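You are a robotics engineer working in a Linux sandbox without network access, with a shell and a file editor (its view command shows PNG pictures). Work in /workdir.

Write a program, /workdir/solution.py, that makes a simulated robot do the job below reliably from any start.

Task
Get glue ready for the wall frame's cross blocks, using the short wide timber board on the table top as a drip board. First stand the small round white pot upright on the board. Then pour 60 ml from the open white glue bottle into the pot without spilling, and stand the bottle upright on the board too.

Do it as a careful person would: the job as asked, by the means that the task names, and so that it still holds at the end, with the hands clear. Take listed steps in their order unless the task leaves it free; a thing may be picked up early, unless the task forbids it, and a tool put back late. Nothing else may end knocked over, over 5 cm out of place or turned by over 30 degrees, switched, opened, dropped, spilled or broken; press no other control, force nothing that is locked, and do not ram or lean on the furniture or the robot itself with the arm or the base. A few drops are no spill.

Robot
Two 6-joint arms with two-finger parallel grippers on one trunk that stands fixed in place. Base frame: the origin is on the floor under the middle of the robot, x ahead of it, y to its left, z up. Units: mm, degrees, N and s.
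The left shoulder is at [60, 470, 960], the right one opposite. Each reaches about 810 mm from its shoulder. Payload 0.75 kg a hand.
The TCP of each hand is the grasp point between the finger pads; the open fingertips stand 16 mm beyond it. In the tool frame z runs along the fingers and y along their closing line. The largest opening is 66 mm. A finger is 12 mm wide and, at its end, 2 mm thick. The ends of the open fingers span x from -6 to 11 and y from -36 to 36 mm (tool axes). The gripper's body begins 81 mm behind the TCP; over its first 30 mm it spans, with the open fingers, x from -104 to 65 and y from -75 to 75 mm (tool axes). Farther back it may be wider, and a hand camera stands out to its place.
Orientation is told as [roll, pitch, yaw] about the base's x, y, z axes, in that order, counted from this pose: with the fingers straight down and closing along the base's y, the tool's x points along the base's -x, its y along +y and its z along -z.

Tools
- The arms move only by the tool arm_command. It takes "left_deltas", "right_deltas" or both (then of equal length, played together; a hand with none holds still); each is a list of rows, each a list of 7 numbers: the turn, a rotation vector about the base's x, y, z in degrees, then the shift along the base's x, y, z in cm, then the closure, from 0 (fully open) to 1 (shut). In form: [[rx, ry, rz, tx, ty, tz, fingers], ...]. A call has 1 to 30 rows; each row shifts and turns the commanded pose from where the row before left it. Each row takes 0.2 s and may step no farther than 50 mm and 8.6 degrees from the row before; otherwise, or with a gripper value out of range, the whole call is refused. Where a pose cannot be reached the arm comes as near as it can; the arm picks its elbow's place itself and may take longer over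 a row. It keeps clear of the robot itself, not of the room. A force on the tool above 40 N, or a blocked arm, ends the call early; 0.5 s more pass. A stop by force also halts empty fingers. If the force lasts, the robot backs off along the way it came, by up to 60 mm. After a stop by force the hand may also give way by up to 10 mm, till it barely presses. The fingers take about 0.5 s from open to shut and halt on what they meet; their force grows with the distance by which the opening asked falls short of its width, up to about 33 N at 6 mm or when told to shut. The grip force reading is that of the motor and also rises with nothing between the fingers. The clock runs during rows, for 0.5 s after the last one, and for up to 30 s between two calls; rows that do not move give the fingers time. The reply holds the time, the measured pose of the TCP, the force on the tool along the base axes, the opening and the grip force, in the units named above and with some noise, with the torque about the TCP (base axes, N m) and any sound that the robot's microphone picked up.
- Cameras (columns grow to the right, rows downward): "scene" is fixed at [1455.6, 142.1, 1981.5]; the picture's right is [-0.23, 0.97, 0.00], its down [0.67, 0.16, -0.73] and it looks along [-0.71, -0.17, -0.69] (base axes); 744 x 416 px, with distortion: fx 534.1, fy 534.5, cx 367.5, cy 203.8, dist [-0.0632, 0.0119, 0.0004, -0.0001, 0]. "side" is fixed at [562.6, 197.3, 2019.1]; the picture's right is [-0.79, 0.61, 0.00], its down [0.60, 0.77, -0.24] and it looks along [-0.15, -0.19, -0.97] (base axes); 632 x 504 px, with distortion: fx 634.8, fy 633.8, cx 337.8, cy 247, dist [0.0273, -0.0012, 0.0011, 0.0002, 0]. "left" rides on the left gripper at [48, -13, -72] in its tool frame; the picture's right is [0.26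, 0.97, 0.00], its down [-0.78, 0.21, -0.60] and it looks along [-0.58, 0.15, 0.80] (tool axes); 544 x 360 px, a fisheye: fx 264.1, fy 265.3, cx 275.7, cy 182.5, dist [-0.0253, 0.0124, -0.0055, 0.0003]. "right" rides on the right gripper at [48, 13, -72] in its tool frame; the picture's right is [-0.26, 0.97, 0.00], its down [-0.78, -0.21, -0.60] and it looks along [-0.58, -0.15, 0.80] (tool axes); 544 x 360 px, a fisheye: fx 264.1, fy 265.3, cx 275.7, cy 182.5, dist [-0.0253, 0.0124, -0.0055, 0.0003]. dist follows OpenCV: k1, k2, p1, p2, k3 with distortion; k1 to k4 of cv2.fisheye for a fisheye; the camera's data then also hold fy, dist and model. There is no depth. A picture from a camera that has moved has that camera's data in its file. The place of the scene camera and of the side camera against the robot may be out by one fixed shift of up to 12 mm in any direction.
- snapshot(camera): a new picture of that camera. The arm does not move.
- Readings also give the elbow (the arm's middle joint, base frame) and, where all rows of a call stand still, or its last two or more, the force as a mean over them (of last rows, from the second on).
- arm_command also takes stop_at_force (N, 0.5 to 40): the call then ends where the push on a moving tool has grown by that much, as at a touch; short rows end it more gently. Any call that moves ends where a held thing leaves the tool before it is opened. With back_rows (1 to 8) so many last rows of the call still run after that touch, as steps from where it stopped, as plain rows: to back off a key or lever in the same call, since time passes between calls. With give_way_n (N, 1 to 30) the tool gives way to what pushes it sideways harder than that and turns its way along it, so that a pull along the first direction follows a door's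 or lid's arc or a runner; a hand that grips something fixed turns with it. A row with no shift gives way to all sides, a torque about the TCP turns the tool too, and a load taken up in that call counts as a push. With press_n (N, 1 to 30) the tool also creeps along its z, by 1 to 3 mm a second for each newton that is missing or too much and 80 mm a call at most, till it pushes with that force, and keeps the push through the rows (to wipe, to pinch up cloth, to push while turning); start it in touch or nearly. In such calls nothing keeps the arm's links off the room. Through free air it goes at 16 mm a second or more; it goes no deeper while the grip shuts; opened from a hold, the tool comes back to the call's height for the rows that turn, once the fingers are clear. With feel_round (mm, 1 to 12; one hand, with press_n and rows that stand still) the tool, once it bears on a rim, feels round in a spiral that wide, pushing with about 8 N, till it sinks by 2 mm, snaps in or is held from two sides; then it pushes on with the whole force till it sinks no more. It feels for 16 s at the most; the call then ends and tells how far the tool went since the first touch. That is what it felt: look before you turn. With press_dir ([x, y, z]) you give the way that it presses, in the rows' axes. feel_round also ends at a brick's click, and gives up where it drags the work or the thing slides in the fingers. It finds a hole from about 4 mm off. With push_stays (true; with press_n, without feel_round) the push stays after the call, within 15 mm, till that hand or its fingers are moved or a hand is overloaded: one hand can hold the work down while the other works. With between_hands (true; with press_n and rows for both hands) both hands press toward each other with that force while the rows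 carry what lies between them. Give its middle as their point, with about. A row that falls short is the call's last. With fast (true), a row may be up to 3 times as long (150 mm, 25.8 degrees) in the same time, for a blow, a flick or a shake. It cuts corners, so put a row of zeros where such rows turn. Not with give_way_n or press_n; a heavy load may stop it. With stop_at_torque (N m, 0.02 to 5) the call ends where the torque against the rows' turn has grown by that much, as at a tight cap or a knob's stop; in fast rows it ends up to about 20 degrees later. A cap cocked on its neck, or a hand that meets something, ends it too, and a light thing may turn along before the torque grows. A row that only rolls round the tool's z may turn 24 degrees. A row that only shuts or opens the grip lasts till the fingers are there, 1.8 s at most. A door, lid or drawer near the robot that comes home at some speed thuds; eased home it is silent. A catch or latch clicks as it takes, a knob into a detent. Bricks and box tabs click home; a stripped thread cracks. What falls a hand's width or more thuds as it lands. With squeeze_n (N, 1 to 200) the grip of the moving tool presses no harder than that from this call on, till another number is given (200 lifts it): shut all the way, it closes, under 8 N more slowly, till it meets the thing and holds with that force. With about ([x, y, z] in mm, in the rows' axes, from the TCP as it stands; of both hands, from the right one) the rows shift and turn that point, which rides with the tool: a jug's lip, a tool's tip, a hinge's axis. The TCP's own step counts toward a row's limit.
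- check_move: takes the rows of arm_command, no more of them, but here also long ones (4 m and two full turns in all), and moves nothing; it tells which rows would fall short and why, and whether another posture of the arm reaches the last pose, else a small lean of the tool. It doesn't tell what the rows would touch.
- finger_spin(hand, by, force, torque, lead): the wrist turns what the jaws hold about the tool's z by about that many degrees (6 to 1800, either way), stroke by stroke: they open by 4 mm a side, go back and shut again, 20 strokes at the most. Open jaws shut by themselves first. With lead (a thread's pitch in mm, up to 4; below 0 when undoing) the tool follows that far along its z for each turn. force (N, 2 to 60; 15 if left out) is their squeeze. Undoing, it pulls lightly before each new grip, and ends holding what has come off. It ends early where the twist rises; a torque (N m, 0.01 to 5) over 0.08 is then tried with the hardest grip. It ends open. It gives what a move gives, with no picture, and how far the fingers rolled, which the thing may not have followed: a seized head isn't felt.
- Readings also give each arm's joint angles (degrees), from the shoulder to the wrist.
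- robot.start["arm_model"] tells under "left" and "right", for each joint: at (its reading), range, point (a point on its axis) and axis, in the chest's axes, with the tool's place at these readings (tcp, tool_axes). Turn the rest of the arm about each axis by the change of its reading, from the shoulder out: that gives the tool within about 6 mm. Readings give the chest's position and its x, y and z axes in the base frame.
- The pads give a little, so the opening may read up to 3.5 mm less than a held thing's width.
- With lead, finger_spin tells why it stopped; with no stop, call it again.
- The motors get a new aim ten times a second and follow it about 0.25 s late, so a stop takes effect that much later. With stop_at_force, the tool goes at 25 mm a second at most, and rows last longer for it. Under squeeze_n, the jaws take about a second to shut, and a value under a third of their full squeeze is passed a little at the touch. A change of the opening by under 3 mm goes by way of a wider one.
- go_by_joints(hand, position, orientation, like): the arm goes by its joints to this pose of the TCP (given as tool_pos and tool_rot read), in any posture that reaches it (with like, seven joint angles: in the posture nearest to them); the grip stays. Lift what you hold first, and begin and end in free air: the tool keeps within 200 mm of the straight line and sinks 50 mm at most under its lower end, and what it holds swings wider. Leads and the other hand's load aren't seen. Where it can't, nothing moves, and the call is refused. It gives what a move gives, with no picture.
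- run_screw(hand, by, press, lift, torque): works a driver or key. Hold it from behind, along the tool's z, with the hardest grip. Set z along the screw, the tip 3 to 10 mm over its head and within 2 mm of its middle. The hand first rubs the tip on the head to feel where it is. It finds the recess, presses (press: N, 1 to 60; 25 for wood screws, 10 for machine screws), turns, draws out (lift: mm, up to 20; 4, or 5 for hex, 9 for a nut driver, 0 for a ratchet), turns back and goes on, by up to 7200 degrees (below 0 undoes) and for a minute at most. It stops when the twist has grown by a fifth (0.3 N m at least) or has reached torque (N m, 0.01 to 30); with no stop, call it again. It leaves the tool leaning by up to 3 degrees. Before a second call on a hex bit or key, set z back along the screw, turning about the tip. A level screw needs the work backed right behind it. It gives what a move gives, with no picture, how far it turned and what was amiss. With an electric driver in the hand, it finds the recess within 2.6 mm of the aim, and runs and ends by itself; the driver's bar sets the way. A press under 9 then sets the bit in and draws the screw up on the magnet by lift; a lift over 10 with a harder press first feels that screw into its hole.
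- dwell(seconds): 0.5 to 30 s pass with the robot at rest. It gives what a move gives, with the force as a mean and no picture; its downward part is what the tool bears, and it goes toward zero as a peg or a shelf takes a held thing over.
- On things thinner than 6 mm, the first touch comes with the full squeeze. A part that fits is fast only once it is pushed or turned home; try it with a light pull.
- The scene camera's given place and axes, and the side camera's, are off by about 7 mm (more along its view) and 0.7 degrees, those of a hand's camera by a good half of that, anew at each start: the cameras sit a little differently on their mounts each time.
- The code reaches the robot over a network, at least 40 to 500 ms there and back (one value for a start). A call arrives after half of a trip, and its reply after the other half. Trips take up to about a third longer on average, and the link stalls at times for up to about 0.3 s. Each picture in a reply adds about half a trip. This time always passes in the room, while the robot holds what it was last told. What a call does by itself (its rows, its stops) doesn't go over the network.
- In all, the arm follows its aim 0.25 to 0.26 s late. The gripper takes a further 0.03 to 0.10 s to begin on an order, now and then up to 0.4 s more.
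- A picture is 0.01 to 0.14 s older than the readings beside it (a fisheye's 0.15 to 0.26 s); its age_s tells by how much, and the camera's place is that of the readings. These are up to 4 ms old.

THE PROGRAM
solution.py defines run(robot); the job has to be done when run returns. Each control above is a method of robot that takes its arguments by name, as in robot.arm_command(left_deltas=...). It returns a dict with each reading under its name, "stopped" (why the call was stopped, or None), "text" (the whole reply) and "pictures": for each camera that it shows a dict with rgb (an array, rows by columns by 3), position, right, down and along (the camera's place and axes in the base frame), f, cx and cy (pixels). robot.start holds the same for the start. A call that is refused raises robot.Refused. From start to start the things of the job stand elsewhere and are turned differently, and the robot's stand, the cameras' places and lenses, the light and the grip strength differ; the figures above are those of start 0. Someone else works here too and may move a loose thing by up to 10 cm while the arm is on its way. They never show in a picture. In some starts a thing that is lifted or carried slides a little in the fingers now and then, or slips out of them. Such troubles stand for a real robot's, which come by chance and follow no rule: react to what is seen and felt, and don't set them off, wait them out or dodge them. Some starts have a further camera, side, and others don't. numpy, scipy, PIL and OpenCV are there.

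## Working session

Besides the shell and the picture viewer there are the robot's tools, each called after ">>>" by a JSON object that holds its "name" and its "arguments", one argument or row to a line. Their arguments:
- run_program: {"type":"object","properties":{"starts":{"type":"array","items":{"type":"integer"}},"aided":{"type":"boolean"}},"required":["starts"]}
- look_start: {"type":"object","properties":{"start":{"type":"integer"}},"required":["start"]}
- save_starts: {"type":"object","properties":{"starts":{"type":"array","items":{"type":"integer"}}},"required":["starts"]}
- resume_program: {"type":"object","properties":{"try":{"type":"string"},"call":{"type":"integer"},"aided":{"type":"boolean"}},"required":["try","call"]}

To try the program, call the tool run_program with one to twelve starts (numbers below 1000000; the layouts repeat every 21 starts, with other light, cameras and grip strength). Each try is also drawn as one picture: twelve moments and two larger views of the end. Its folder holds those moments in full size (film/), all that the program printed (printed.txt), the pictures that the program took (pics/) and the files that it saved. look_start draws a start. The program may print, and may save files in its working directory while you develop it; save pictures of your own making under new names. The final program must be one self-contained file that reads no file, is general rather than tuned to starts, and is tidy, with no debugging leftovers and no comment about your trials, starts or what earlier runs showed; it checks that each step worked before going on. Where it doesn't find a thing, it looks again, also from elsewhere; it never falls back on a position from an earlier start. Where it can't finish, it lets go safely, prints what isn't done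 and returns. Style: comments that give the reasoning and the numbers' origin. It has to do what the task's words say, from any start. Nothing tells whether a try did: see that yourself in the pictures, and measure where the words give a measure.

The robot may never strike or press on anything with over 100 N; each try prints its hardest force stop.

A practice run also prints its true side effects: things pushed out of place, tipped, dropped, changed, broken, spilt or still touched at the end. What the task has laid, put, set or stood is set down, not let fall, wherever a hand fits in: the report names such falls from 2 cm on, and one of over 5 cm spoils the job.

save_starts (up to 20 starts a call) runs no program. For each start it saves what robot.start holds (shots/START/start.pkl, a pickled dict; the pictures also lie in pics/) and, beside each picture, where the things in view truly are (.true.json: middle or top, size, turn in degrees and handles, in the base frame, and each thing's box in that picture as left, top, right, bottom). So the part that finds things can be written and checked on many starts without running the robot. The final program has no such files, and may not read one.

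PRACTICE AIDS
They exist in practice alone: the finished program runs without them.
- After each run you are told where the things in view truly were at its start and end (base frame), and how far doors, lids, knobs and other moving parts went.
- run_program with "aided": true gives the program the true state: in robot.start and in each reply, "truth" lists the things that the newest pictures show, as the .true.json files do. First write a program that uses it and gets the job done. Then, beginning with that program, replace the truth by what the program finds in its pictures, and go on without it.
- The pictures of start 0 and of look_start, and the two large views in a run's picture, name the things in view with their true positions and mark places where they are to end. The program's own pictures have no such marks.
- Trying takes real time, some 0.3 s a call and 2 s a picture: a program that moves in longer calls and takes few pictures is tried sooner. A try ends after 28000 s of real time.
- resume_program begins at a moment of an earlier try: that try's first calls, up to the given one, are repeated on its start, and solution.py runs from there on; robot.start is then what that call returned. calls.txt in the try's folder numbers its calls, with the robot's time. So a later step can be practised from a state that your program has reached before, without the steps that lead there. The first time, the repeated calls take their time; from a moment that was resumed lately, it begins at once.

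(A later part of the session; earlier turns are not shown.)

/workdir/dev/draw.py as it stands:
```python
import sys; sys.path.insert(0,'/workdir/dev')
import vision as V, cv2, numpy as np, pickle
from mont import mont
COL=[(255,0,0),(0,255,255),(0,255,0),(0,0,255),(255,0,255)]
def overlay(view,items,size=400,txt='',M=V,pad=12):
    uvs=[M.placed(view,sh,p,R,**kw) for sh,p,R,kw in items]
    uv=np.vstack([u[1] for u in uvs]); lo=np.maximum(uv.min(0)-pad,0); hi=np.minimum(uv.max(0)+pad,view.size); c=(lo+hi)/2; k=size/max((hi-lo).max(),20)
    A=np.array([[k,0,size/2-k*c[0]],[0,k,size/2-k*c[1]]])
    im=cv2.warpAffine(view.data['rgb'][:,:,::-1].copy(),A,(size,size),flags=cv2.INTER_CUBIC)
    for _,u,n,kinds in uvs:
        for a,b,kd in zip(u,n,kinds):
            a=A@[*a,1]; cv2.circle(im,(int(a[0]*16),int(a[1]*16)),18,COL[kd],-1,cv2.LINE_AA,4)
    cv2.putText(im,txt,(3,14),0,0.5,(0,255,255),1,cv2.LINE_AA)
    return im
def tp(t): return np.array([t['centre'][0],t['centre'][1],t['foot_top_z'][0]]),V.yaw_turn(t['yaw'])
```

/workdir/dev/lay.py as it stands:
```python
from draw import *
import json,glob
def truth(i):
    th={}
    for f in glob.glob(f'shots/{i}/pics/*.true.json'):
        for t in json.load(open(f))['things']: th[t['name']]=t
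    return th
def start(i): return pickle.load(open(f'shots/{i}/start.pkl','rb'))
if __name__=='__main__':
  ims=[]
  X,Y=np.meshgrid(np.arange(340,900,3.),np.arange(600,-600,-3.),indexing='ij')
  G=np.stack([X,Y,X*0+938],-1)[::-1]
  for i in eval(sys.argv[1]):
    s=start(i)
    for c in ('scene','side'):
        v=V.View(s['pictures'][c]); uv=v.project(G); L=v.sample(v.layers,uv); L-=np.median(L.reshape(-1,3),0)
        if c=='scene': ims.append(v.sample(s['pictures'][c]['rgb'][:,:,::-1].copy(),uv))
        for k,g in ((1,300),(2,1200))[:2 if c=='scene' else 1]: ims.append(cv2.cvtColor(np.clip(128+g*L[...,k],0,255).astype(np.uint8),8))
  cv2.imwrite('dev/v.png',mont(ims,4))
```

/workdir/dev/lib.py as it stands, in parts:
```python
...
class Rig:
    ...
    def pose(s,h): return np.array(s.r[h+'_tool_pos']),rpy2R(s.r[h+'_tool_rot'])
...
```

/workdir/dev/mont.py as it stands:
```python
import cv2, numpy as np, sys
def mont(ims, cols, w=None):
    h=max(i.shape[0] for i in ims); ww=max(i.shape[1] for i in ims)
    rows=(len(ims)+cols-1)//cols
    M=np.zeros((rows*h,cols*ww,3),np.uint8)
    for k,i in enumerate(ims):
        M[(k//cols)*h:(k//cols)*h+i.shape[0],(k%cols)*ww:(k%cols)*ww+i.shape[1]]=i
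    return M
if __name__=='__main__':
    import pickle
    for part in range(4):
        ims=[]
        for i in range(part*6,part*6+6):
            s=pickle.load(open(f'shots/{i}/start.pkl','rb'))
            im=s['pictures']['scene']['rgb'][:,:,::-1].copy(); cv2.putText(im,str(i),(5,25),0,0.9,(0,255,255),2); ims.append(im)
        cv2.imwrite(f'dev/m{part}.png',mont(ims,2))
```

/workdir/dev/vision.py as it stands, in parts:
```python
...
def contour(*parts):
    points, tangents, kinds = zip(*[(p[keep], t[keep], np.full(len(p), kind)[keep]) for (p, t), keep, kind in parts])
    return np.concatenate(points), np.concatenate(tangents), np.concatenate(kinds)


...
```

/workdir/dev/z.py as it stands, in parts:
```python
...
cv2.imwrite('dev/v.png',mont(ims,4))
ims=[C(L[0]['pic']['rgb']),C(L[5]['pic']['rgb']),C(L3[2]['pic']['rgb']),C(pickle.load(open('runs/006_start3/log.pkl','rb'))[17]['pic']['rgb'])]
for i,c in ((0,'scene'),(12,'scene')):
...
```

View /workdir/dev/v.png

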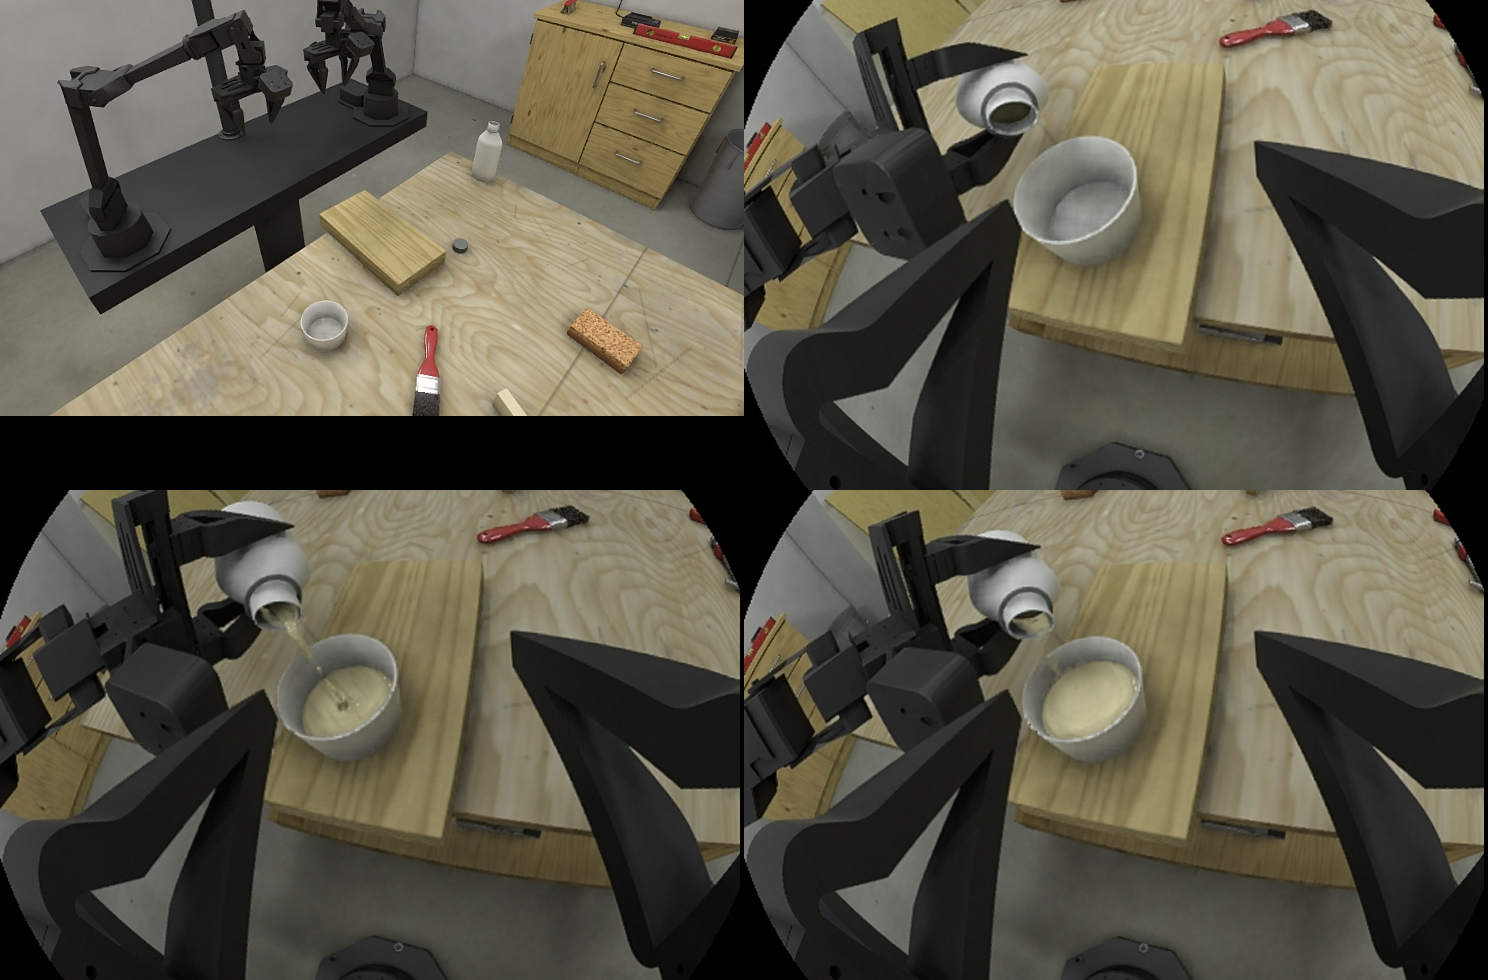

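```bash
cd /workdir; python3 - <<'E'
import sys; sys.path.insert(0,'dev')
from lay import *
L=pickle.load(open('runs/006_start3/log.pkl','rb'))
ims=[]
for i in (0,3,4,7,8,10,11,14,20,23,27,30):
    e=L[i]; im=e['pic']['rgb'][:,:,::-1]
    c=im[50:210,160:320] 
    c=cv2.resize(c,None,fx=2.5,fy=2.5,interpolation=cv2.INTER_CUBIC); cv2.putText(c,f"{i} {e['tag']}",(5,15),0,0.5,(0,255,255),1); ims.append(c)
cv2.imwrite('dev/v.png',mont(ims,4))
s=start(9); print({k:v for k,v in s.items() if k!='pictures'})
print(set(tuple(np.round(start(i)['chest position'])) for i in range(40)))
E
```

```text
{'stopped': None, 'text': 'time: 0.0\nleft_tool_pos: [300.8, 470.3, 1171.5]\nleft_tool_rot: [-0.1, 0.2, 0.0]\nleft_contact_force: [0.2, -0.4, 0.9]\nleft_moment: [-0.03, 0.1, 0.02]\nleft_gripper_width: 66.0\nleft_finger_force: 0.1\nleft_joint angles: [-0.1, -18.4, 0.0, 87.4, 0.1, 111.3, -0.1]\nleft_elbow: [22.0, 469.3, 1261.2]\nright_tool_pos: [234.0, -676.4, 1166.9]\nright_tool_rot: [1.3, 1.1, -0.1]\nright_contact_force: [0.6, 0.6, 0.3]\nright_moment: [-0.05, -0.06, 0.03]\nright_gripper_width: 65.8\nright_finger_force: 0.1\nright_joint angles: [-49.8, -12.5, 0.0, 82.9, 0.0, 111.3, -49.8]\nright_elbow: [58.0, -465.5, 1265.9]\nchest position: [0.0, -0.0, 959.9]\nchest axes: [[1.0, -0.0002, 0.0], [0.0002, 1.0, 0.0], [0.0, 0.0, 1.0]]', 'time': 0.0, 'left_tool_pos': [300.8, 470.3, 1171.5], 'left_tool_rot': [-0.1, 0.2, 0.0], 'left_contact_force': [0.2, -0.4, 0.9], 'left_moment': [-0.03, 0.1, 0.02], 'left_gripper_width': 66.0, 'left_finger_force': 0.1, 'left_joint angles': [-0.1, -18.4, 0.0, 87.4, 0.1, 111.3, -0.1], 'left_elbow': [22.0, 469.3, 1261.2], 'right_tool_pos': [234.0, -676.4, 1166.9], 'right_tool_rot': [1.3, 1.1, -0.1], 'right_contact_force': [0.6, 0.6, 0.3], 'right_moment': [-0.05,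 -0.06, 0.03], 'right_gripper_width': 65.8, 'right_finger_force': 0.1, 'right_joint angles': [-49.8, -12.5, 0.0, 82.9, 0.0, 111.3, -49.8], 'right_elbow': [58.0, -465.5, 1265.9], 'chest position': [0.0, -0.0, 959.9], 'chest axes': [[1.0, -0.0002, 0.0], [0.0002, 1.0, 0.0], [0.0, 0.0, 1.0]], 'arm_model': {'left': {'at': [-0.13, -18.44, 0.0, 87.4, 0.06, 111.32, -0.13], 'range': [[-175.0, 175.0], [-104.0, 70.0], [0.0, 0.0], [2.0, 178.0], [-175.0, 175.0], [-105.0, 126.0], [-175.0, 175.0]], 'point': [[60.0, 470.0, -48.0], [60.0, 470.0, 0.0], [60.0, 470.0, 0.0], [21.6, 469.9, 303.4], [208.3, 470.3, 375.2], [301.6, 470.6, 411.1], [301.1, 470.5, 306.4]], 'axis': [[0.0, 0.0, -1.0], [-0.0023, 1.0, 0.0], [0.0, 0.0, 0.0], [-0.0023, 1.0, 0.0], [-0.9333, -0.0022, -0.359], [-0.002, 1.0, -0.0009], [0.0048, 0.0009, 1.0]], 'slides': [False, False, False, False, False, False, False], 'tcp': [300.7, 470.4, 211.4], 'tool_axes': [[-1.0, -0.0006, 0.004], [-0.0006, 1.0, -0.0009], [-0.004, -0.0009, -1.0]]}, 'right': {'at': [-49.82, -12.5, 0.0, 82.92, -0.04, 111.3, -49.78], 'range': [[-175.0, 175.0], [-104.0, 70.0], [0.0, 0.0], [2.0, 178.0], [-175.0, 175.0], [-105.0, 126.0], [-175.0, 175.0]], 'point': [[60.0, -470.0, -48.1], [60.0, -470.0, 0.0], [60.0, -470.0, 0.0], [55.6, -464.8, 305.8], [177.2, -608.8, 372.8], [238.0, -680.8, 406.3], [235.9, -678.4, 301.6]], 'axis': [[0.0, 0.0, 1.0], [0.764, 0.6452, 0.0], [0.0, 0.0, 0.0], [0.764, 0.6452, 0.0], [0.6079, -0.7198, 0.3351], [0.7642, 0.645, -0.0006], [-0.0199, 0.0225, -0.9995]], 'slides': [False, False, False, False, False, False, False], 'tcp': [234.1, -676.3, 206.7], 'tool_axes': [[-0.9998, 0.0015, 0.0191], [0.002, 0.9997, 0.0225], [-0.0191, 0.0225, -0.9996]]}}}
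{(np.float64(-0.0), np.float64(0.0), np.float64(960.0))}
```

View /workdir/dev/v.png

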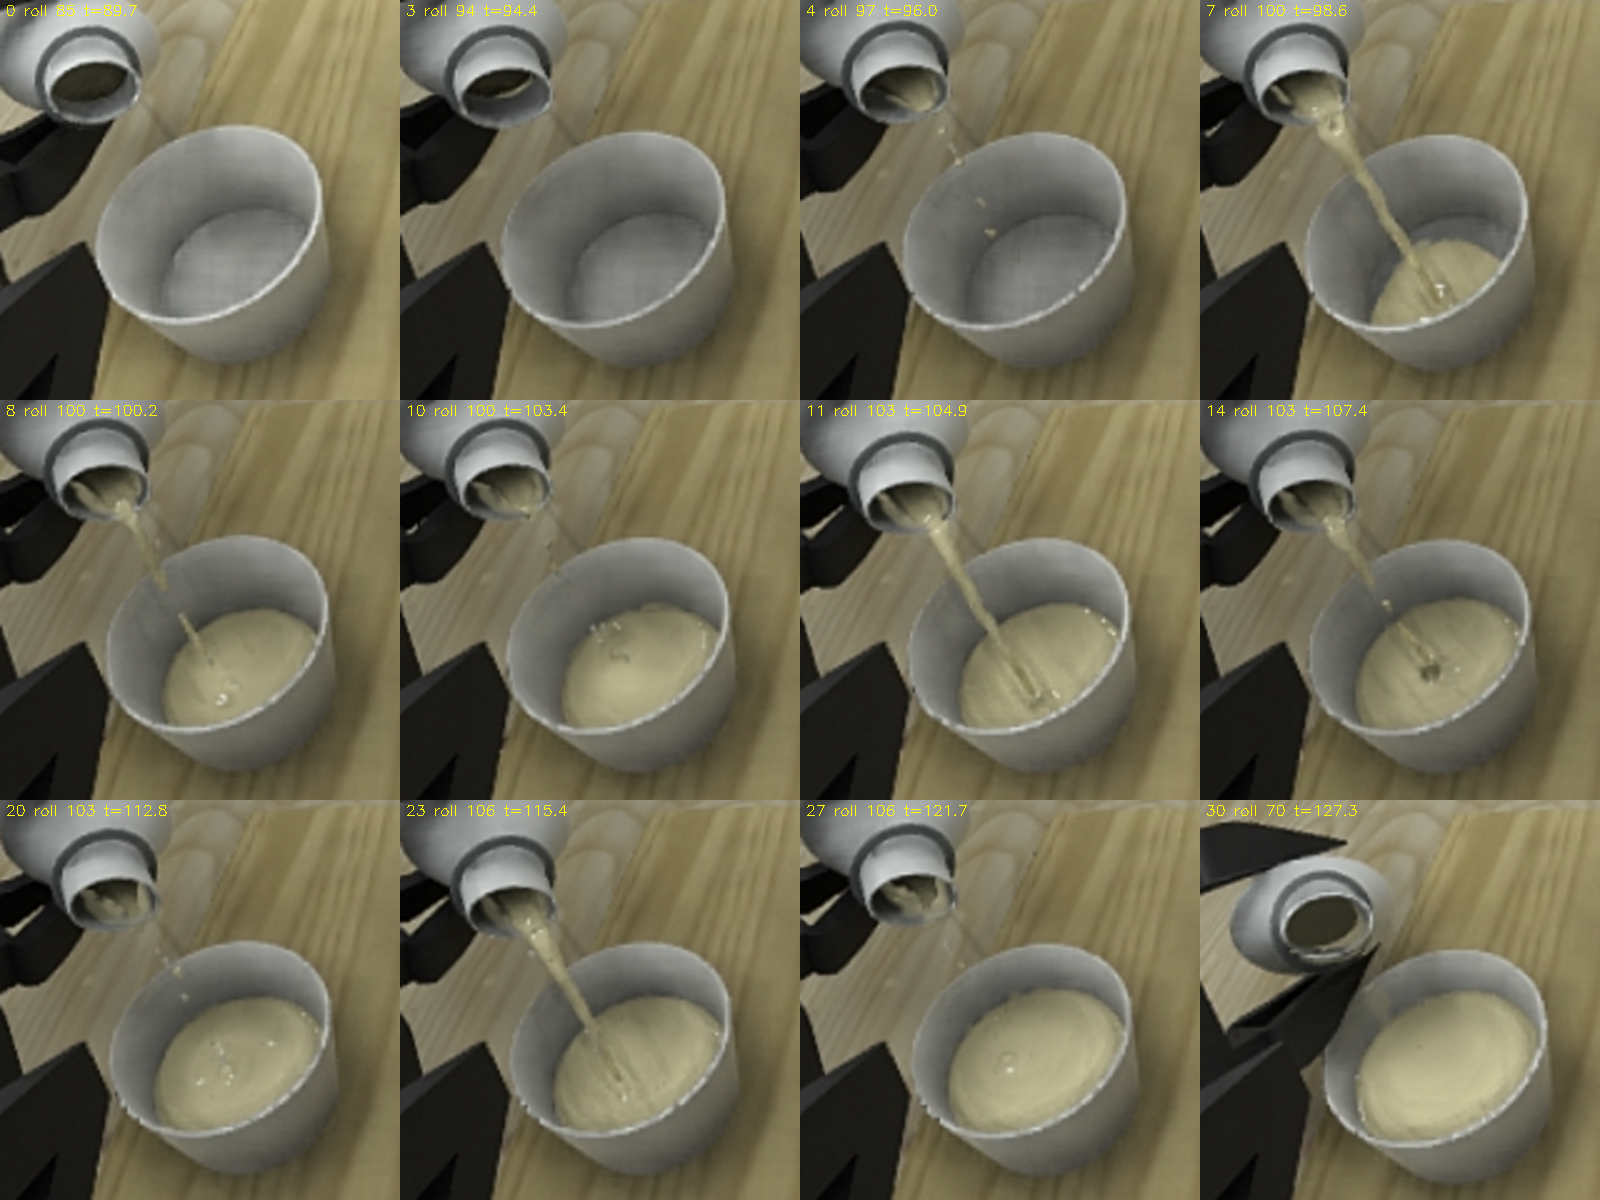

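```bash
mkdir -p /workdir/dev/src; cd /workdir/dev/src
cat > a_head.py <<'E'
"""Stand the pot on the drip board, pour 60 ml of glue into it, stand the bottle beside it.

The fixed cameras tell roughly where things are; the hand cameras then fit each thing's outline from close by.
The right hand carries the pot by its rim and afterwards holds its camera over it, while the left hand tips the
bottle in small steps until the glue's edge on the pot's wall shows 60 ml.

Lengths are in mm, angles in degrees. A pose is a pair (point, rotation matrix) in the base frame.
"""
import itertools
import math
from collections import namedtuple

import cv2
import numpy as np
from scipy.spatial.transform import Rotation

UP = np.array([0.0, 0.0, 1.0])
FLAT = np.array([1.0, 1.0, 0.0])
BENCH_Z = 900.0
DOSE_ML = 60.0

# Sizes of the things, measured in close pictures of them.
BOARD_SIZE = np.array([270.0, 140.0, 38.0])
POT_HEIGHT, POT_RIM, POT_FOOT, POT_WALL, POT_FLOOR = 45.0, 41.0, 37.0, 2.0, 2.0
BOTTLE_HALF = np.array([32.0, 22.5])        # half axes of the oval body
NECK_HALF = np.array([15.0, 10.6])          # half axes of the oval neck
SHOULDER_Z, NECK_Z, MOUTH_Z = 120.0, 148.0, 168.0
COLLAR_RADIUS, COLLAR_Z = 17.0, 150.0       # the round dark collar under the thread


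class Trouble(Exception):
    """A step did not work; it may be tried again."""


class Slipped(Trouble):
    """The held thing has left the fingers."""


# ---------------------------------------------------------------- geometry

def norm(v):
    return np.linalg.norm(v, axis=-1)


def unit(v):
    return v / norm(v)[..., None]


def turn(rotvec):
    """Rotation matrix of a rotation vector, or a stack of them."""
    rotvec = np.asarray(rotvec, float)
    return Rotation.from_rotvec(rotvec.reshape(-1, 3), degrees=True).as_matrix().reshape(rotvec.shape + (3,))


def turn_of(R):
    return Rotation.from_matrix(R).as_rotvec(degrees=True)


def about_z(angle):
    return turn(np.multiply.outer(angle, UP))


def about_y(angle):
    return turn(np.multiply.outer(angle, [0.0, 1.0, 0.0]))


def bearing(v):
    return np.degrees(np.arctan2(v[..., 1], v[..., 0]))


def heading(azimuth):
    return about_z(azimuth)[..., 0]


def wrap(angle, period=360.0):
    return (angle + period / 2) % period - period / 2


def lean(axis):
    """Angle of a unit vector from the vertical."""
    return np.degrees(np.arccos(np.clip(axis[..., 2], -1.0, 1.0)))


def tool_axes(azimuth, down, roll=0.0):
    """Fingers toward azimuth and so many degrees under level; at roll 0 they close level, camera underneath."""
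    return about_z(azimuth) @ about_y(np.add(down, 90.0)) @ about_z(roll)


def over(value, limit, scale):
    """Cost that is nil up to a limit and reaches 1 at limit + scale; a negative scale makes it a lower limit."""
    return np.maximum((value - limit) / scale, 0.0) ** 2


def grid(*axes):
    """Every combination of the given values, as one flat array per axis."""
    return [a.ravel().astype(float) for a in np.meshgrid(*axes, indexing="ij")]


E
cat > b_vision.py <<'E'
# ---------------------------------------------------------------- pictures

# Kinds of contour: the thing is paler or yellower than what lies behind it, any step, a thin bright or dark line.
PALE, YELLOW, STEP, BRIGHT_LINE, DARK_LINE = range(5)


class View:
    """A picture with its camera. Colours are kept as logarithms of ratios, so that light and colour cast cancel."""

    def __init__(self, picture, pivot=None):
        self.lens = picture
        self.eye = np.array(picture["position"], float)
        self.axes = np.array([picture["right"], picture["down"], picture["along"]], float)
        self.in_hand = pivot is not None
        self.pivot = pivot if self.in_hand else self.eye
        self.size = np.array(picture["rgb"].shape[1::-1])
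        # Adding 6 grey levels keeps the grain of dark parts from blowing up in the ratios.
        r, g, b = cv2.split(cv2.GaussianBlur(picture["rgb"].astype(np.float32), (0, 0), 0.6) + 6.0)
        grey = (r + g + b) / 3
        self.layers = np.log(np.dstack([grey, (r + g) / (2 * b), r / g]))
        self.smooth = cv2.GaussianBlur(self.layers, (0, 0), 0.8)
        # The robot is nearly black. Wide black patches and their borders tell nothing about the things.
        dark = (grey < 0.36 * np.percentile(grey, 90)).astype(np.uint8)
        dark = cv2.morphologyEx(dark, cv2.MORPH_OPEN, np.ones((6, 6), np.uint8))
        self.free = 1.0 - cv2.dilate(dark, np.ones((7, 7), np.uint8)).astype(np.float32)

    def level(self, tilt):
        """Take out the tilt that upright things show in this picture: it is the error of the hand's reading."""
        self.eye = self.pivot + (self.eye - self.pivot) @ tilt
        self.axes = self.axes @ tilt

    def project(self, points):
        x, y, z = np.moveaxis((points - self.eye) @ self.axes.T, -1, 0)
        lens, k = self.lens, self.lens["dist"]
        if lens["model"] == "fisheye":
            r = np.hypot(x, y) + 1e-9
            t = np.minimum(np.arctan2(r, z), 1.5)
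            scale = t * (1 + t**2 * (k[0] + t**2 * (k[1] + t**2 * (k[2] + t**2 * k[3])))) / r
            u, v = x * scale, y * scale
        else:
            x, y = x / np.maximum(z, 1.0), y / np.maximum(z, 1.0)
            r2 = np.minimum(x * x + y * y, 2.0)
            scale = 1 + r2 * (k[0] + r2 * (k[1] + r2 * k[4]))
            u = x * scale + 2 * k[2] * x * y + k[3] * (r2 + 2 * x * x)
            v = y * scale + k[2] * (r2 + 2 * y * y) + 2 * k[3] * x * y
        return np.stack([lens["cx"] + lens["f"] * u, lens["cy"] + lens["fy"] * v], -1)

    @staticmethod
    def sample(image, uv):
        rows = uv.reshape(len(uv), -1, 2).astype(np.float32)
        values = cv2.remap(image, rows, None, cv2.INTER_LINEAR, borderMode=cv2.BORDER_REPLICATE)
        return values.reshape(uv.shape[:-1] + image.shape[2:])

    def seen(self, uv):
        return self.sample(self.free, uv) * np.all((uv > 2) & (uv < self.size - 3), -1)

    def contrast(self, uv, normal, kinds):
        """Strength of the given kind of contour at each pixel; the normals point out of the thing."""
        step = self.sample(self.layers, uv + normal) - self.sample(self.layers, uv - normal)
        light, yellow, red = np.moveaxis(step, -1, 0)
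        # Shadows change the light but not the colour, so light counts for less.
        sided = np.where(kinds == PALE, yellow, -yellow) + 0.15 * np.abs(light)
        strength = np.where(kinds == STEP, np.sqrt(0.3 * light**2 + yellow**2 + 2 * red**2), sided)
        if np.any(kinds >= BRIGHT_LINE):
            here, a, b = (self.sample(self.layers, uv + k * normal)[..., 0] for k in (0, 2, -2))
            line = np.where(kinds == BRIGHT_LINE, 1, -1) * (here - (a + b) / 2) - 0.25 * np.abs(a - b)
            strength = np.where(kinds >= BRIGHT_LINE, line, strength)
        return np.maximum(strength, 0.0) * self.seen(uv)


# ---------------------------------------------------------------- the things' outlines

def oval(half_axes, z, count=64):
    t = np.arange(count) * 2 * np.pi / count
    return np.column_stack([np.stack([np.cos(t), np.sin(t)], -1) * half_axes, np.full(count, z)])


class Sight:
    """Outlines of convex solids as seen from an eye; everything is in the thing's own frame."""

    def __init__(self, eye, middle):
        along = unit(middle - eye)
        right = unit(np.cross(along, [0.01, 0.02, 1.0]))
        self.eye, self.axes = eye, np.array([right, np.cross(along, right), along])

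    def flat(self, points):
        d = (points - self.eye) @ self.axes.T
        return (1000 * d[:, :2] / np.maximum(d[:, 2:], 1.0)).astype(np.float32)

    def outline(self, solid, count):
        """Evenly spaced points round the silhouette, and their tangents."""
        uv = self.flat(solid)
        order = cv2.convexHull(uv, returnPoints=False)[:, 0]
        order = np.append(order, order[0])
        run = np.append(0, np.cumsum(norm(np.diff(uv[order], axis=0))))
        at = (np.arange(count) + 0.5) * run[-1] / count
        i = np.searchsorted(run, at) - 1
        edge = solid[order[i + 1]] - solid[order[i]]
        return solid[order[i]] + ((at - run[i]) / (run[i + 1] - run[i]))[:, None] * edge, unit(edge)

    def beside(self, points, solid):
        """Which points lie outside the silhouette of a solid."""
        hull = cv2.convexHull(self.flat(solid))
        return np.array([cv2.pointPolygonTest(hull, (float(u), float(v)), False) < 0 for u, v in self.flat(points)])


def joined(*parts):
    """One contour (points, tangents, kinds) from parts given as (outline, which points to keep, kind)."""
    pieces = [(points[keep], tangents[keep], np.full(len(points), kind)[keep]) for (points, tangents), keep, kind in parts]
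    return [np.concatenate(column) for column in zip(*pieces)]


def pot_solid():
    return np.vstack([oval(POT_RIM, POT_HEIGHT), oval(POT_FOOT, 0.0)])


def bottle_solid():
    return np.vstack([oval(BOTTLE_HALF, 0.0), oval(BOTTLE_HALF, SHOULDER_Z), oval(NECK_HALF, NECK_Z)])


def board_solid():
    return np.array(list(itertools.product((-0.5, 0.5), (-0.5, 0.5), (0.0, 1.0)))) * BOARD_SIZE


def pot_contour(eye):
    sight = Sight(eye, UP * POT_HEIGHT / 2)
    whole = sight.outline(pot_solid(), 72)
    rim = sight.outline(oval(POT_RIM - POT_WALL / 2, POT_HEIGHT), 72)
    # The outer wall takes the wood's colour by reflection, so only the top is reliably paler than the wood.
    top = whole[0][:, 2] > POT_HEIGHT - 1
    near = rim[0] @ (unit(eye) * FLAT) > 5
    return joined((whole, top, PALE), (whole, ~top, STEP), (rim, near, BRIGHT_LINE))


def bottle_contour(eye):
    sight = Sight(eye, UP * MOUTH_Z / 2)
    body, neck = bottle_solid(), np.vstack([oval(NECK_HALF, NECK_Z), oval(NECK_HALF, MOUTH_Z)])
    collar = oval(COLLAR_RADIUS, COLLAR_Z)
    wide, narrow, band = sight.outline(body, 100), sight.outline(neck, 36), sight.outline(collar, 36)
    parts = [(wide, sight.beside(wide[0], np.vstack([neck, collar])), STEP),
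             (narrow, sight.beside(narrow[0], np.vstack([body, collar])), STEP),
             (band, band[0] @ (eye * FLAT) > 0, DARK_LINE)]
    if eye[2] > MOUTH_Z + 20:
        parts.append((sight.outline(oval(NECK_HALF - 0.5, MOUTH_Z), 36), slice(None), BRIGHT_LINE))
    return joined(*parts)


def board_contour(eye):
    sight, solid = Sight(eye, UP * BOARD_SIZE[2] / 2), board_solid()
    whole, top = sight.outline(solid, 100), sight.outline(solid[1::2], 100)
    inner = ~sight.beside(top[0] * [1.03, 1.05, 1.0], solid)
    return joined((whole, slice(None), YELLOW), (top, inner, STEP))


# hue: +1 if yellower than the bench, -1 if paler. yaws, pitch: the steps of the search, fine enough for fit() to take over.
Thing = namedtuple("Thing", "name solid contour hue yaws pitch")
POT = Thing("pot", pot_solid(), pot_contour, -1, (0,), 8)
BOTTLE = Thing("bottle", bottle_solid(), bottle_contour, -1, (0, 45, 90, 135), 8)
BOARD = Thing("board", board_solid(), board_contour, 1, tuple(range(0, 180, 10)), 16)

# foot, axes: the thing's pose. tilt: the turn about the view's pivot by which it appears displaced.
# quality: the share of its contour that lies on a clear edge.
Fit = namedtuple("Fit", "foot axes tilt quality")


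# ---------------------------------------------------------------- finding the things

def contour_pixels(view, thing, foot, axes):
    """The contour of a thing at a pose: its points in the thing's frame, pixels, outward normals and kinds."""
    points, tangents, kinds = thing.contour((view.eye - foot) @ axes)
    uv = view.project(foot + points @ axes.T)
    along = unit(view.project(foot + (points + 0.5 * tangents) @ axes.T) - uv + 1e-9)
    return points, uv, along[:, ::-1] * [1, -1], kinds


def nearest_edges(view, uv, normal, kinds, reach):
    """For each contour pixel, how far along its normal the likeliest edge lies, and a weight for that edge."""
    s = np.arange(-2 * reach - 1, 2 * reach + 1.01, 0.5)
    strength = view.contrast(uv + s[:, None, None] * normal, normal, kinds)
    inner = strength[1:-1]
    # The wood's grain makes steps of up to about 0.06; true contours make 0.1 and more.
    worth = (inner / (inner + 0.12))**2 * np.exp(-0.5 * (s[1:-1, None] / reach)**2)
    worth *= (inner >= strength[:-2]) & (inner >= strength[2:])
    i, j = worth.argmax(0) + 1, np.arange(len(uv))
    a, b, c = strength[i - 1, j], strength[i, j], strength[i + 1, j]
    offset = s[i] + 0.25 * np.clip((a - c) / np.minimum(a - 2 * b + c, -1e-6), -1, 1)
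    return offset, (b / (b + 0.06))**2 * (worth.max(0) > 0) * view.seen(uv)


def fit(view, thing, foot, axes, slack, pivot=None, start=None):
    """Fit a thing's contour to the picture, by robust least squares over a shrinking reach.

    The unknowns are its shift (x, y, z), a tilt (about x, y) about the pivot, and a turn about its own axis.
    slack holds their expected sizes, start a first guess of them.
    """
    pivot = view.pivot if pivot is None else pivot
    slack = np.array(slack, float)
    x = np.zeros(6) if start is None else np.array(start, float)

    def apparent(x):
        tilt = turn([x[3], x[4], 0.0])
        return pivot + tilt @ (foot + x[:3] - pivot), tilt @ axes @ about_z(x[5])

    for reach in (4, 3, 3, 2, 2, 1.5, 1, 1, 1):
        points, uv, normal, kinds = contour_pixels(view, thing, *apparent(x))
        offset, weight = nearest_edges(view, uv, normal, kinds, reach)
        nudged = (apparent(x + dx) for dx in 0.05 * np.eye(6))
        J = np.stack([np.sum((view.project(p + points @ R.T) - uv) * normal, -1) / 0.05 for p, R in nudged], -1)
        step = np.zeros(6)
        for _ in range(4):
            w = weight / (reach**2 + 4 * (offset - J @ step)**2)
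            step = np.linalg.solve(J.T @ (J * w[:, None]) + np.diag(slack**-2), J.T @ (w * offset) - x / slack**2)
        x += step
    # A contour that is mostly hidden must not pass on the strength of the little that shows.
    quality = np.sum(weight * np.exp(-0.5 * (offset - J @ step)**2)) / max(view.seen(uv).sum(), 0.6 * len(uv))
    return Fit(foot + x[:3], axes @ about_z(x[5]), turn([x[3], x[4], 0.0]), quality)


def standing_slack(view):
    """A fixed camera's errors go into the thing's place; a hand is read up to 6 degrees and some mm off."""
    return (25, 25, 5, 4, 4, 25) if view.in_hand else (15, 15, 0.01, 0.01, 0.01, 25)


def shown(view, found):
    """The pose at which a fitted thing appears in the view."""
    return view.pivot + found.tilt @ (found.foot - view.pivot), found.tilt @ found.axes


def patch_scores(view, thing, feet, axes):
    """How well a patch of the thing's outline and hue stands out (-1 to 1) with its foot at each of feet."""
    eye, middle = (view.eye - feet.mean(0)) @ axes, UP * thing.solid[:, 2].max() / 2
    rim, tangent = Sight(eye, middle).outline(thing.solid, 32)
    out = unit(np.cross(tangent, rim - eye))
    out *= thing.pitch * np.sign(np.sum(out * (rim - middle), -1, keepdims=True))
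    uv = view.project(feet[:, None, None] + np.array([rim + out, rim - out, (rim + middle) / 2]) @ axes.T)
    around, *within = np.moveaxis(view.sample(view.smooth, uv), 1, 0)
    steps = [thing.hue * (part - around)[..., 1] for part in within]
    if thing.hue < 0:       # against the grey floor a white thing differs in light alone
        steps = [step + 0.2 * np.maximum((part - around)[..., 0], 0) for step, part in zip(steps, within)]
    seen = view.seen(uv).min(1)
    # The things differ from the bench by about 0.2 in hue.
    return np.sum(np.tanh(np.minimum(*steps) / 0.12) * seen, -1) / np.maximum(seen.sum(-1), 0.8 * len(rim))


def search(view, thing, centre, span, count=4):
    """The likeliest places of a thing that stands within span (x, y) of centre, as (merit, Fit), best first."""
    cell = 96       # within such a cell the outline hardly changes its shape
    steps = np.arange(0, cell, thing.pitch) - cell / 2
    offsets = np.stack(grid(steps, steps, [0]), -1)
    patches = []
    for x, y in zip(*grid(*(np.arange(cell / 2 - half, half, cell) for half in span))):
        feet = centre + [x, y, 0] + offsets
        for axes in about_z(np.array(thing.yaws, float)):
            scores = patch_scores(view, thing, feet, axes)
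            patches.append((scores.max(), feet[scores.argmax()], axes))
    tried, found = [], []
    for _, foot, axes in sorted(patches, key=lambda patch: -patch[0]):
        if len(tried) < count and all(norm(foot - other) > 40 for other in tried):
            tried.append(foot)
            turns = thing.yaws if thing is BOTTLE else (0,)     # a patch tells little about the oval's yaw
            best = max((fit(view, thing, foot, axes @ about_z(a), standing_slack(view)) for a in turns),
                       key=lambda f: f.quality)
            p, R = shown(view, best)
            found.append((best.quality * patch_scores(view, thing, p[None], R)[0], best))
    return sorted(found, key=lambda entry: -entry[0])


def track(view, thing, foot, axes, slack, pivot=None):
    """Fit a thing whose pose is known to about 20 mm: slide its contour over the picture first, then fit."""
    _, uv, normal, kinds = contour_pixels(view, thing, foot, axes)
    middle = foot + axes[:, 2] * thing.solid[:, 2].max() / 2
    pixels_per_mm = np.stack([view.project(middle + e) - view.project(middle) for e in np.eye(3)], -1)
    # 10 mm for the place, and 5 degrees for the camera's aim.
    radius = view.lens["f"] * (10 / norm(middle - view.eye) + (0.09 if view.in_hand else 0.01))
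    slides = np.stack(grid(*[np.arange(-radius, radius, 2.0)] * 2), -1)
    strength = view.contrast(uv + slides[:, None], 1.5 * normal, kinds)
    score = np.mean(strength / (strength + 0.1), 1)
    fits = []
    for _ in range(3):
        slide = slides[score.argmax()]
        score[norm(slides - slide) < 8] = 0
        start = np.append(np.linalg.lstsq(pixels_per_mm, slide, rcond=1e-2)[0], [0, 0, 0])
        fits.append(fit(view, thing, foot, axes, slack, pivot, start))
    return max(fits, key=lambda f: f.quality)


def pot_inside(z):
    """Radius of the pot's inner wall at a height over its foot."""
    return POT_FOOT + (POT_RIM - POT_FOOT) * z / POT_HEIGHT - POT_WALL


def glue_volume(view, foot):
    """Millilitres in the pot that stands at foot, from where the cream glue meets its white far wall."""
    toward = heading(bearing(foot - view.eye) + np.linspace(-60, 60, 41))
    # Each track runs from the middle of the floor to the wall, and up it. Negative heights stand for the floor.
    height = np.arange(-25.0, POT_HEIGHT - 3, 0.25)
    z = np.maximum(height, POT_FLOOR)
    radius = pot_inside(z) + np.minimum(height - POT_FLOOR, 0)
    uv = view.project(foot + toward[:, None] * radius[:, None] + z[:, None] * UP)
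    hue = view.sample(view.layers, uv)[..., 1]
    hue -= np.median(hue[:, height > POT_HEIGHT - 10])
    glue = np.percentile(hue, 90)
    if glue < 0.1:          # glue is about 0.25 yellower than the wall
        return 0.0
    # The edge is where the most glue lies below and the least above.
    edge = np.median(height[np.cumsum(hue - glue / 2, axis=1).argmax(1)])
    if edge < POT_FLOOR:    # a puddle that has not reached the wall: too little to measure
        return 1.0
    low, high = pot_inside(POT_FLOOR), pot_inside(edge)
    return max(math.pi * (edge - POT_FLOOR) * (low**2 + low * high + high**2) / 3000, 1.0)


E
cd /workdir; cat > dev/build.py <<'E'
import sys,glob,re
src=''.join(open(f).read() for f in sorted(glob.glob('/workdir/dev/src/*.py')))
open('/workdir/dev/main.py','w').write(src+'\n'+open('/workdir/dev/hook.py').read())
final=''.join(l for l in src.splitlines(True) if not l.rstrip().endswith('# DEV'))
mode=sys.argv[1] if len(sys.argv)>1 else ''
if mode=='dev': open('/workdir/solution.py','w').write(open('/workdir/dev/main.py').read())
if mode=='final': open('/workdir/solution.py','w').write(final)
E
echo > dev/hook.py; python3 dev/build.py
cat > dev/u.py <<'E'
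import sys; sys.path.insert(0,'/workdir/dev')
import main as M, cv2, numpy as np, pickle, json, glob, time
from mont import mont
np.set_printoptions(precision=1,suppress=True,linewidth=200)
COL=[(255,0,0),(0,255,255),(0,255,0),(0,0,255),(255,0,255)]
NAME={'pot':'glue pot','bottle':'glue bottle','board':'dusty timber offcut'}
TH={'pot':M.POT,'bottle':M.BOTTLE,'board':M.BOARD}
def truth(i):
    th={}
    for f in glob.glob(f'/workdir/shots/{i}/pics/*.true.json'):
        for t in json.load(open(f))['things']: th[t['name']]=t
    return th
def start(i): return pickle.load(open(f'/workdir/shots/{i}/start.pkl','rb'))
def tp(t): return np.array([t['centre'][0],t['centre'][1],t['foot_top_z'][0]]),M.about_z(t['yaw'])
def overlay(view,items,size=400,txt='',pad=12,dots=True):
    uvs=[M.contour_pixels(view,sh,p,R) for sh,p,R in items]
    uv=np.vstack([u[1] for u in uvs]); lo=np.maximum(uv.min(0)-pad,0); hi=np.minimum(uv.max(0)+pad,view.size); c=(lo+hi)/2; k=size/max((hi-lo).max(),20)
    A=np.array([[k,0,size/2-k*c[0]],[0,k,size/2-k*c[1]]])
    im=cv2.warpAffine(view.lens['rgb'][:,:,::-1].copy(),A,(size,size),flags=cv2.INTER_CUBIC)
    for _,u,n,kinds in uvs if dots else []:
        for a,b,kd in zip(u,n,kinds):
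            a=np.clip(A@[*a,1],-999,2999); cv2.circle(im,(int(a[0]*16),int(a[1]*16)),16,COL[kd],-1,cv2.LINE_AA,4)
    cv2.putText(im,txt,(3,14),0,0.5,(0,255,255),1,cv2.LINE_AA)
    return im
E
cat > dev/s1.py <<'E'
from u import *
for i in eval(sys.argv[1]):
    s=start(i); th=truth(i)
    for c in ('scene','side'):
        if c not in s['pictures']: continue
        v=M.View(s['pictures'][c]); out=f'{i} {c:5s}'; t0=time.time()
        for n,T in TH.items():
            p,R=tp(th[NAME[n]]); res=[]; po=tp(th['glue pot'])[0]
            for m,f in M.search(v,T,np.array([600,0,900.]),(240,624)):
                if n=='bottle' and M.norm(f.foot-po)<70: continue
                res.append((m,f.quality,np.linalg.norm(f.foot-p),M.wrap(M.turn_of(f.axes@R.T)[2],180)))
            good=[r for r in res if r[2]<45]; bad=[r for r in res if r[2]>=45]
            g=max(good) if good else (0,0,0,0); b=max(bad) if bad else (0,0,0,0)
            out+=f' | {g[0]:.2f} {g[1]:.2f} e{g[2]:3.0f}'+(f' y{g[3]:4.0f}' if n!='pot' else '')+f' ({b[0]:.2f} {b[1]:.2f})'+('!!' if b[0]>0.7*g[0] else '  ')
        print(out,f'{time.time()-t0:.1f}s')
E
python3 dev/s1.py "range(21)"
```

```text
0 scene | 0.32 0.39 e  7 (0.13 0.25)   | 0.27 0.36 e 11 y   2 (0.03 0.12)   | 0.45 0.53 e  8 y   0 (0.15 0.30)   2.5s
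0 side  | 0.38 0.40 e  6 (0.07 0.16)   | 0.32 0.41 e  9 y   1 (0.04 0.14)   | 0.29 0.35 e  7 y  -0 (0.08 0.17)   2.6s
1 scene | 0.30 0.40 e 11 (0.04 0.12)   | 0.15 0.31 e  4 y -18 (0.05 0.13)   | 0.40 0.48 e 10 y   0 (0.08 0.20)   2.3s
1 side  | 0.30 0.35 e 13 (0.03 0.11)   | 0.31 0.38 e 12 y   0 (0.05 0.13)   | 0.44 0.50 e 12 y   0 (0.12 0.31)   2.4s
2 scene | 0.33 0.41 e  8 (0.08 0.18)   | 0.36 0.43 e  5 y  -2 (0.07 0.19)   | 0.26 0.43 e  5 y   1 (0.09 0.25)   2.5s
2 side  | 0.32 0.35 e  3 (0.08 0.16)   | 0.34 0.38 e  5 y  -0 (0.04 0.11)   | 0.39 0.44 e  4 y  -0 (0.12 0.21)   2.5s
3 scene | 0.35 0.43 e 17 (0.07 0.19)   | 0.32 0.38 e 17 y  -3 (0.20 0.29)   | 0.42 0.50 e 17 y  -1 (0.18 0.38)   3.2s
3 side  | 0.32 0.34 e 22 (0.06 0.17)   | 0.38 0.44 e 17 y  -3 (0.05 0.11)   | 0.40 0.48 e 19 y  -0 (0.13 0.30)   2.5s
4 scene | 0.28 0.36 e  4 (0.12 0.19)   | 0.31 0.39 e 42 y  -2 (0.19 0.28)   | 0.45 0.51 e 16 y  -1 (0.17 0.33)   2.3s
4 side  | 0.34 0.36 e  9 (0.10 0.14)   | 0.28 0.35 e 14 y   3 (0.03 0.11)   | 0.39 0.47 e 11 y  -1 (0.14 0.31)   2.6s
5 scene | 0.29 0.35 e  8 (0.08 0.17)   | 0.29 0.36 e 16 y   1 (0.06 0.23)   | 0.41 0.48 e  9 y   1 (0.12 0.30)   2.1s
5 side  | 0.40 0.43 e 15 (0.07 0.13)   | 0.32 0.37 e 18 y  -2 (0.09 0.21)   | 0.18 0.34 e 21 y  -0 (0.08 0.27)   2.3s
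6 scene | 0.32 0.40 e 13 (0.08 0.16)   | 0.26 0.32 e 11 y   4 (0.06 0.15)   | 0.42 0.52 e 12 y   0 (0.09 0.24)   2.5s
6 side  | 0.30 0.36 e  9 (0.04 0.11)   | 0.38 0.47 e 10 y   0 (0.08 0.17)   | 0.39 0.49 e  9 y  -1 (0.10 0.28)   3.0s
7 scene | 0.22 0.34 e 15 (0.06 0.14)   | 0.23 0.33 e  9 y  10 (0.02 0.10)   | 0.38 0.48 e 10 y   0 (0.12 0.24)   2.6s
7 side  | 0.33 0.36 e  9 (0.07 0.16)   | 0.31 0.45 e  7 y  -1 (0.10 0.19)   | 0.42 0.51 e  9 y   0 (0.13 0.32)   2.1s
8 scene | 0.31 0.43 e 18 (0.12 0.23)   | 0.27 0.36 e 14 y -14 (0.08 0.19)   | 0.35 0.40 e 22 y   0 (0.17 0.28)   2.5s
8 side  | 0.29 0.32 e 14 (0.02 0.07)   | 0.26 0.42 e 13 y   0 (0.06 0.18)   | 0.18 0.26 e 27 y  -0 (0.07 0.17)   2.2s
9 scene | 0.33 0.39 e 16 (0.04 0.09)   | 0.24 0.33 e 17 y  -4 (0.03 0.10)   | 0.43 0.51 e 14 y   1 (0.15 0.31)   2.1s
9 side  | 0.33 0.36 e 15 (0.11 0.16)   | 0.29 0.33 e 16 y   1 (0.02 0.08)   | 0.31 0.39 e 15 y   0 (0.12 0.26)   2.1s
10 scene | 0.33 0.40 e 21 (0.12 0.25)   | 0.28 0.35 e 28 y  17 (0.12 0.23)   | 0.38 0.46 e 25 y   1 (0.19 0.31)   2.2s
10 side  | 0.33 0.35 e  9 (0.05 0.12)   | 0.32 0.48 e 14 y  -2 (0.03 0.16)   | 0.27 0.35 e 13 y  -0 (0.11 0.19)   2.3s
11 scene | 0.33 0.43 e 16 (0.12 0.23)   | 0.31 0.38 e 19 y  -6 (0.11 0.21)   | 0.44 0.49 e 16 y  -0 (0.11 0.21)   2.2s
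11 side  | 0.36 0.39 e  3 (0.06 0.15)   | 0.30 0.42 e  4 y  -2 (0.05 0.13)   | 0.28 0.32 e  2 y   0 (0.10 0.19)   2.4s
12 scene | 0.31 0.43 e  9 (0.16 0.28)   | 0.32 0.39 e  6 y  -8 (0.09 0.22)   | 0.38 0.51 e  7 y   0 (0.14 0.28)   2.7s
12 side  | 0.31 0.33 e 15 (0.13 0.18)   | 0.36 0.41 e 10 y   2 (0.09 0.15)   | 0.24 0.30 e 12 y   1 (0.08 0.18)   2.1s
13 scene | 0.34 0.37 e 10 (0.05 0.09)   | 0.28 0.34 e 13 y   4 (0.04 0.11)   | 0.37 0.44 e  7 y   0 (0.13 0.28)   2.3s
13 side  | 0.25 0.32 e 13 (0.04 0.09)   | 0.32 0.44 e 14 y   1 (0.05 0.16)   | 0.38 0.49 e 13 y   0 (0.13 0.30)   2.2s
14 scene | 0.30 0.37 e  9 (0.12 0.26)   | 0.33 0.40 e 10 y  -8 (0.09 0.21)   | 0.39 0.50 e 10 y   0 (0.07 0.20)   2.3s
14 side  | 0.35 0.41 e  7 (0.05 0.21)   | 0.47 0.52 e  2 y   1 (0.05 0.17)   | 0.31 0.40 e  3 y  -0 (0.07 0.17)   2.3s
15 scene | 0.31 0.35 e  9 (0.06 0.15)   | 0.23 0.33 e 13 y  -2 (0.02 0.13)   | 0.41 0.48 e 12 y   0 (0.13 0.26)   2.1s
15 side  | 0.36 0.40 e 11 (0.09 0.19)   | 0.41 0.47 e  9 y   2 (0.05 0.13)   | 0.43 0.51 e  9 y   1 (0.13 0.34)   2.1s
16 scene | 0.30 0.38 e 18 (0.06 0.15)   | 0.25 0.42 e 31 y  -3 (0.08 0.17)   | 0.40 0.47 e 20 y   0 (0.13 0.25)   2.1s
16 side  | 0.30 0.35 e 13 (0.08 0.16)   | 0.26 0.42 e 16 y  -1 (0.06 0.20)   | 0.28 0.35 e 13 y   1 (0.06 0.14)   2.1s
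17 scene | 0.35 0.43 e  7 (0.08 0.16)   | 0.23 0.43 e  7 y  -6 (0.06 0.16)   | 0.43 0.49 e  6 y   0 (0.17 0.37)   2.0s
17 side  | 0.28 0.36 e  2 (0.08 0.19)   | 0.29 0.43 e  1 y  -1 (0.04 0.12)   | 0.41 0.50 e  1 y   0 (0.12 0.26)   2.5s
18 scene | 0.27 0.37 e 28 (0.14 0.30)   | 0.18 0.30 e 27 y  -6 (0.07 0.20)   | 0.47 0.53 e 23 y   1 (0.10 0.28)   2.3s
18 side  | 0.28 0.34 e  4 (0.06 0.17)   | 0.29 0.43 e  9 y   1 (0.07 0.18)   | 0.32 0.39 e  8 y   1 (0.07 0.15)   2.0s
19 scene | 0.33 0.43 e 10 (0.13 0.21)   | 0.46 0.51 e 11 y   0 (0.25 0.29)   | 0.45 0.52 e 11 y  -0 (0.13 0.24)   2.0s
19 side  | 0.35 0.38 e 11 (0.22 0.29)   | 0.34 0.41 e  9 y  14 (0.11 0.22)   | 0.40 0.52 e  9 y   0 (0.12 0.28)   2.1s
20 scene | 0.33 0.41 e  9 (0.08 0.15)   | 0.32 0.40 e 10 y -14 (0.11 0.24)   | 0.43 0.51 e  9 y   0 (0.16 0.26)   2.1s
20 side  | 0.41 0.43 e  5 (0.05 0.10)   | 0.27 0.33 e  6 y  -4 (0.02 0.10)   | 0.34 0.43 e  6 y   1 (0.10 0.19)   2.0s
```

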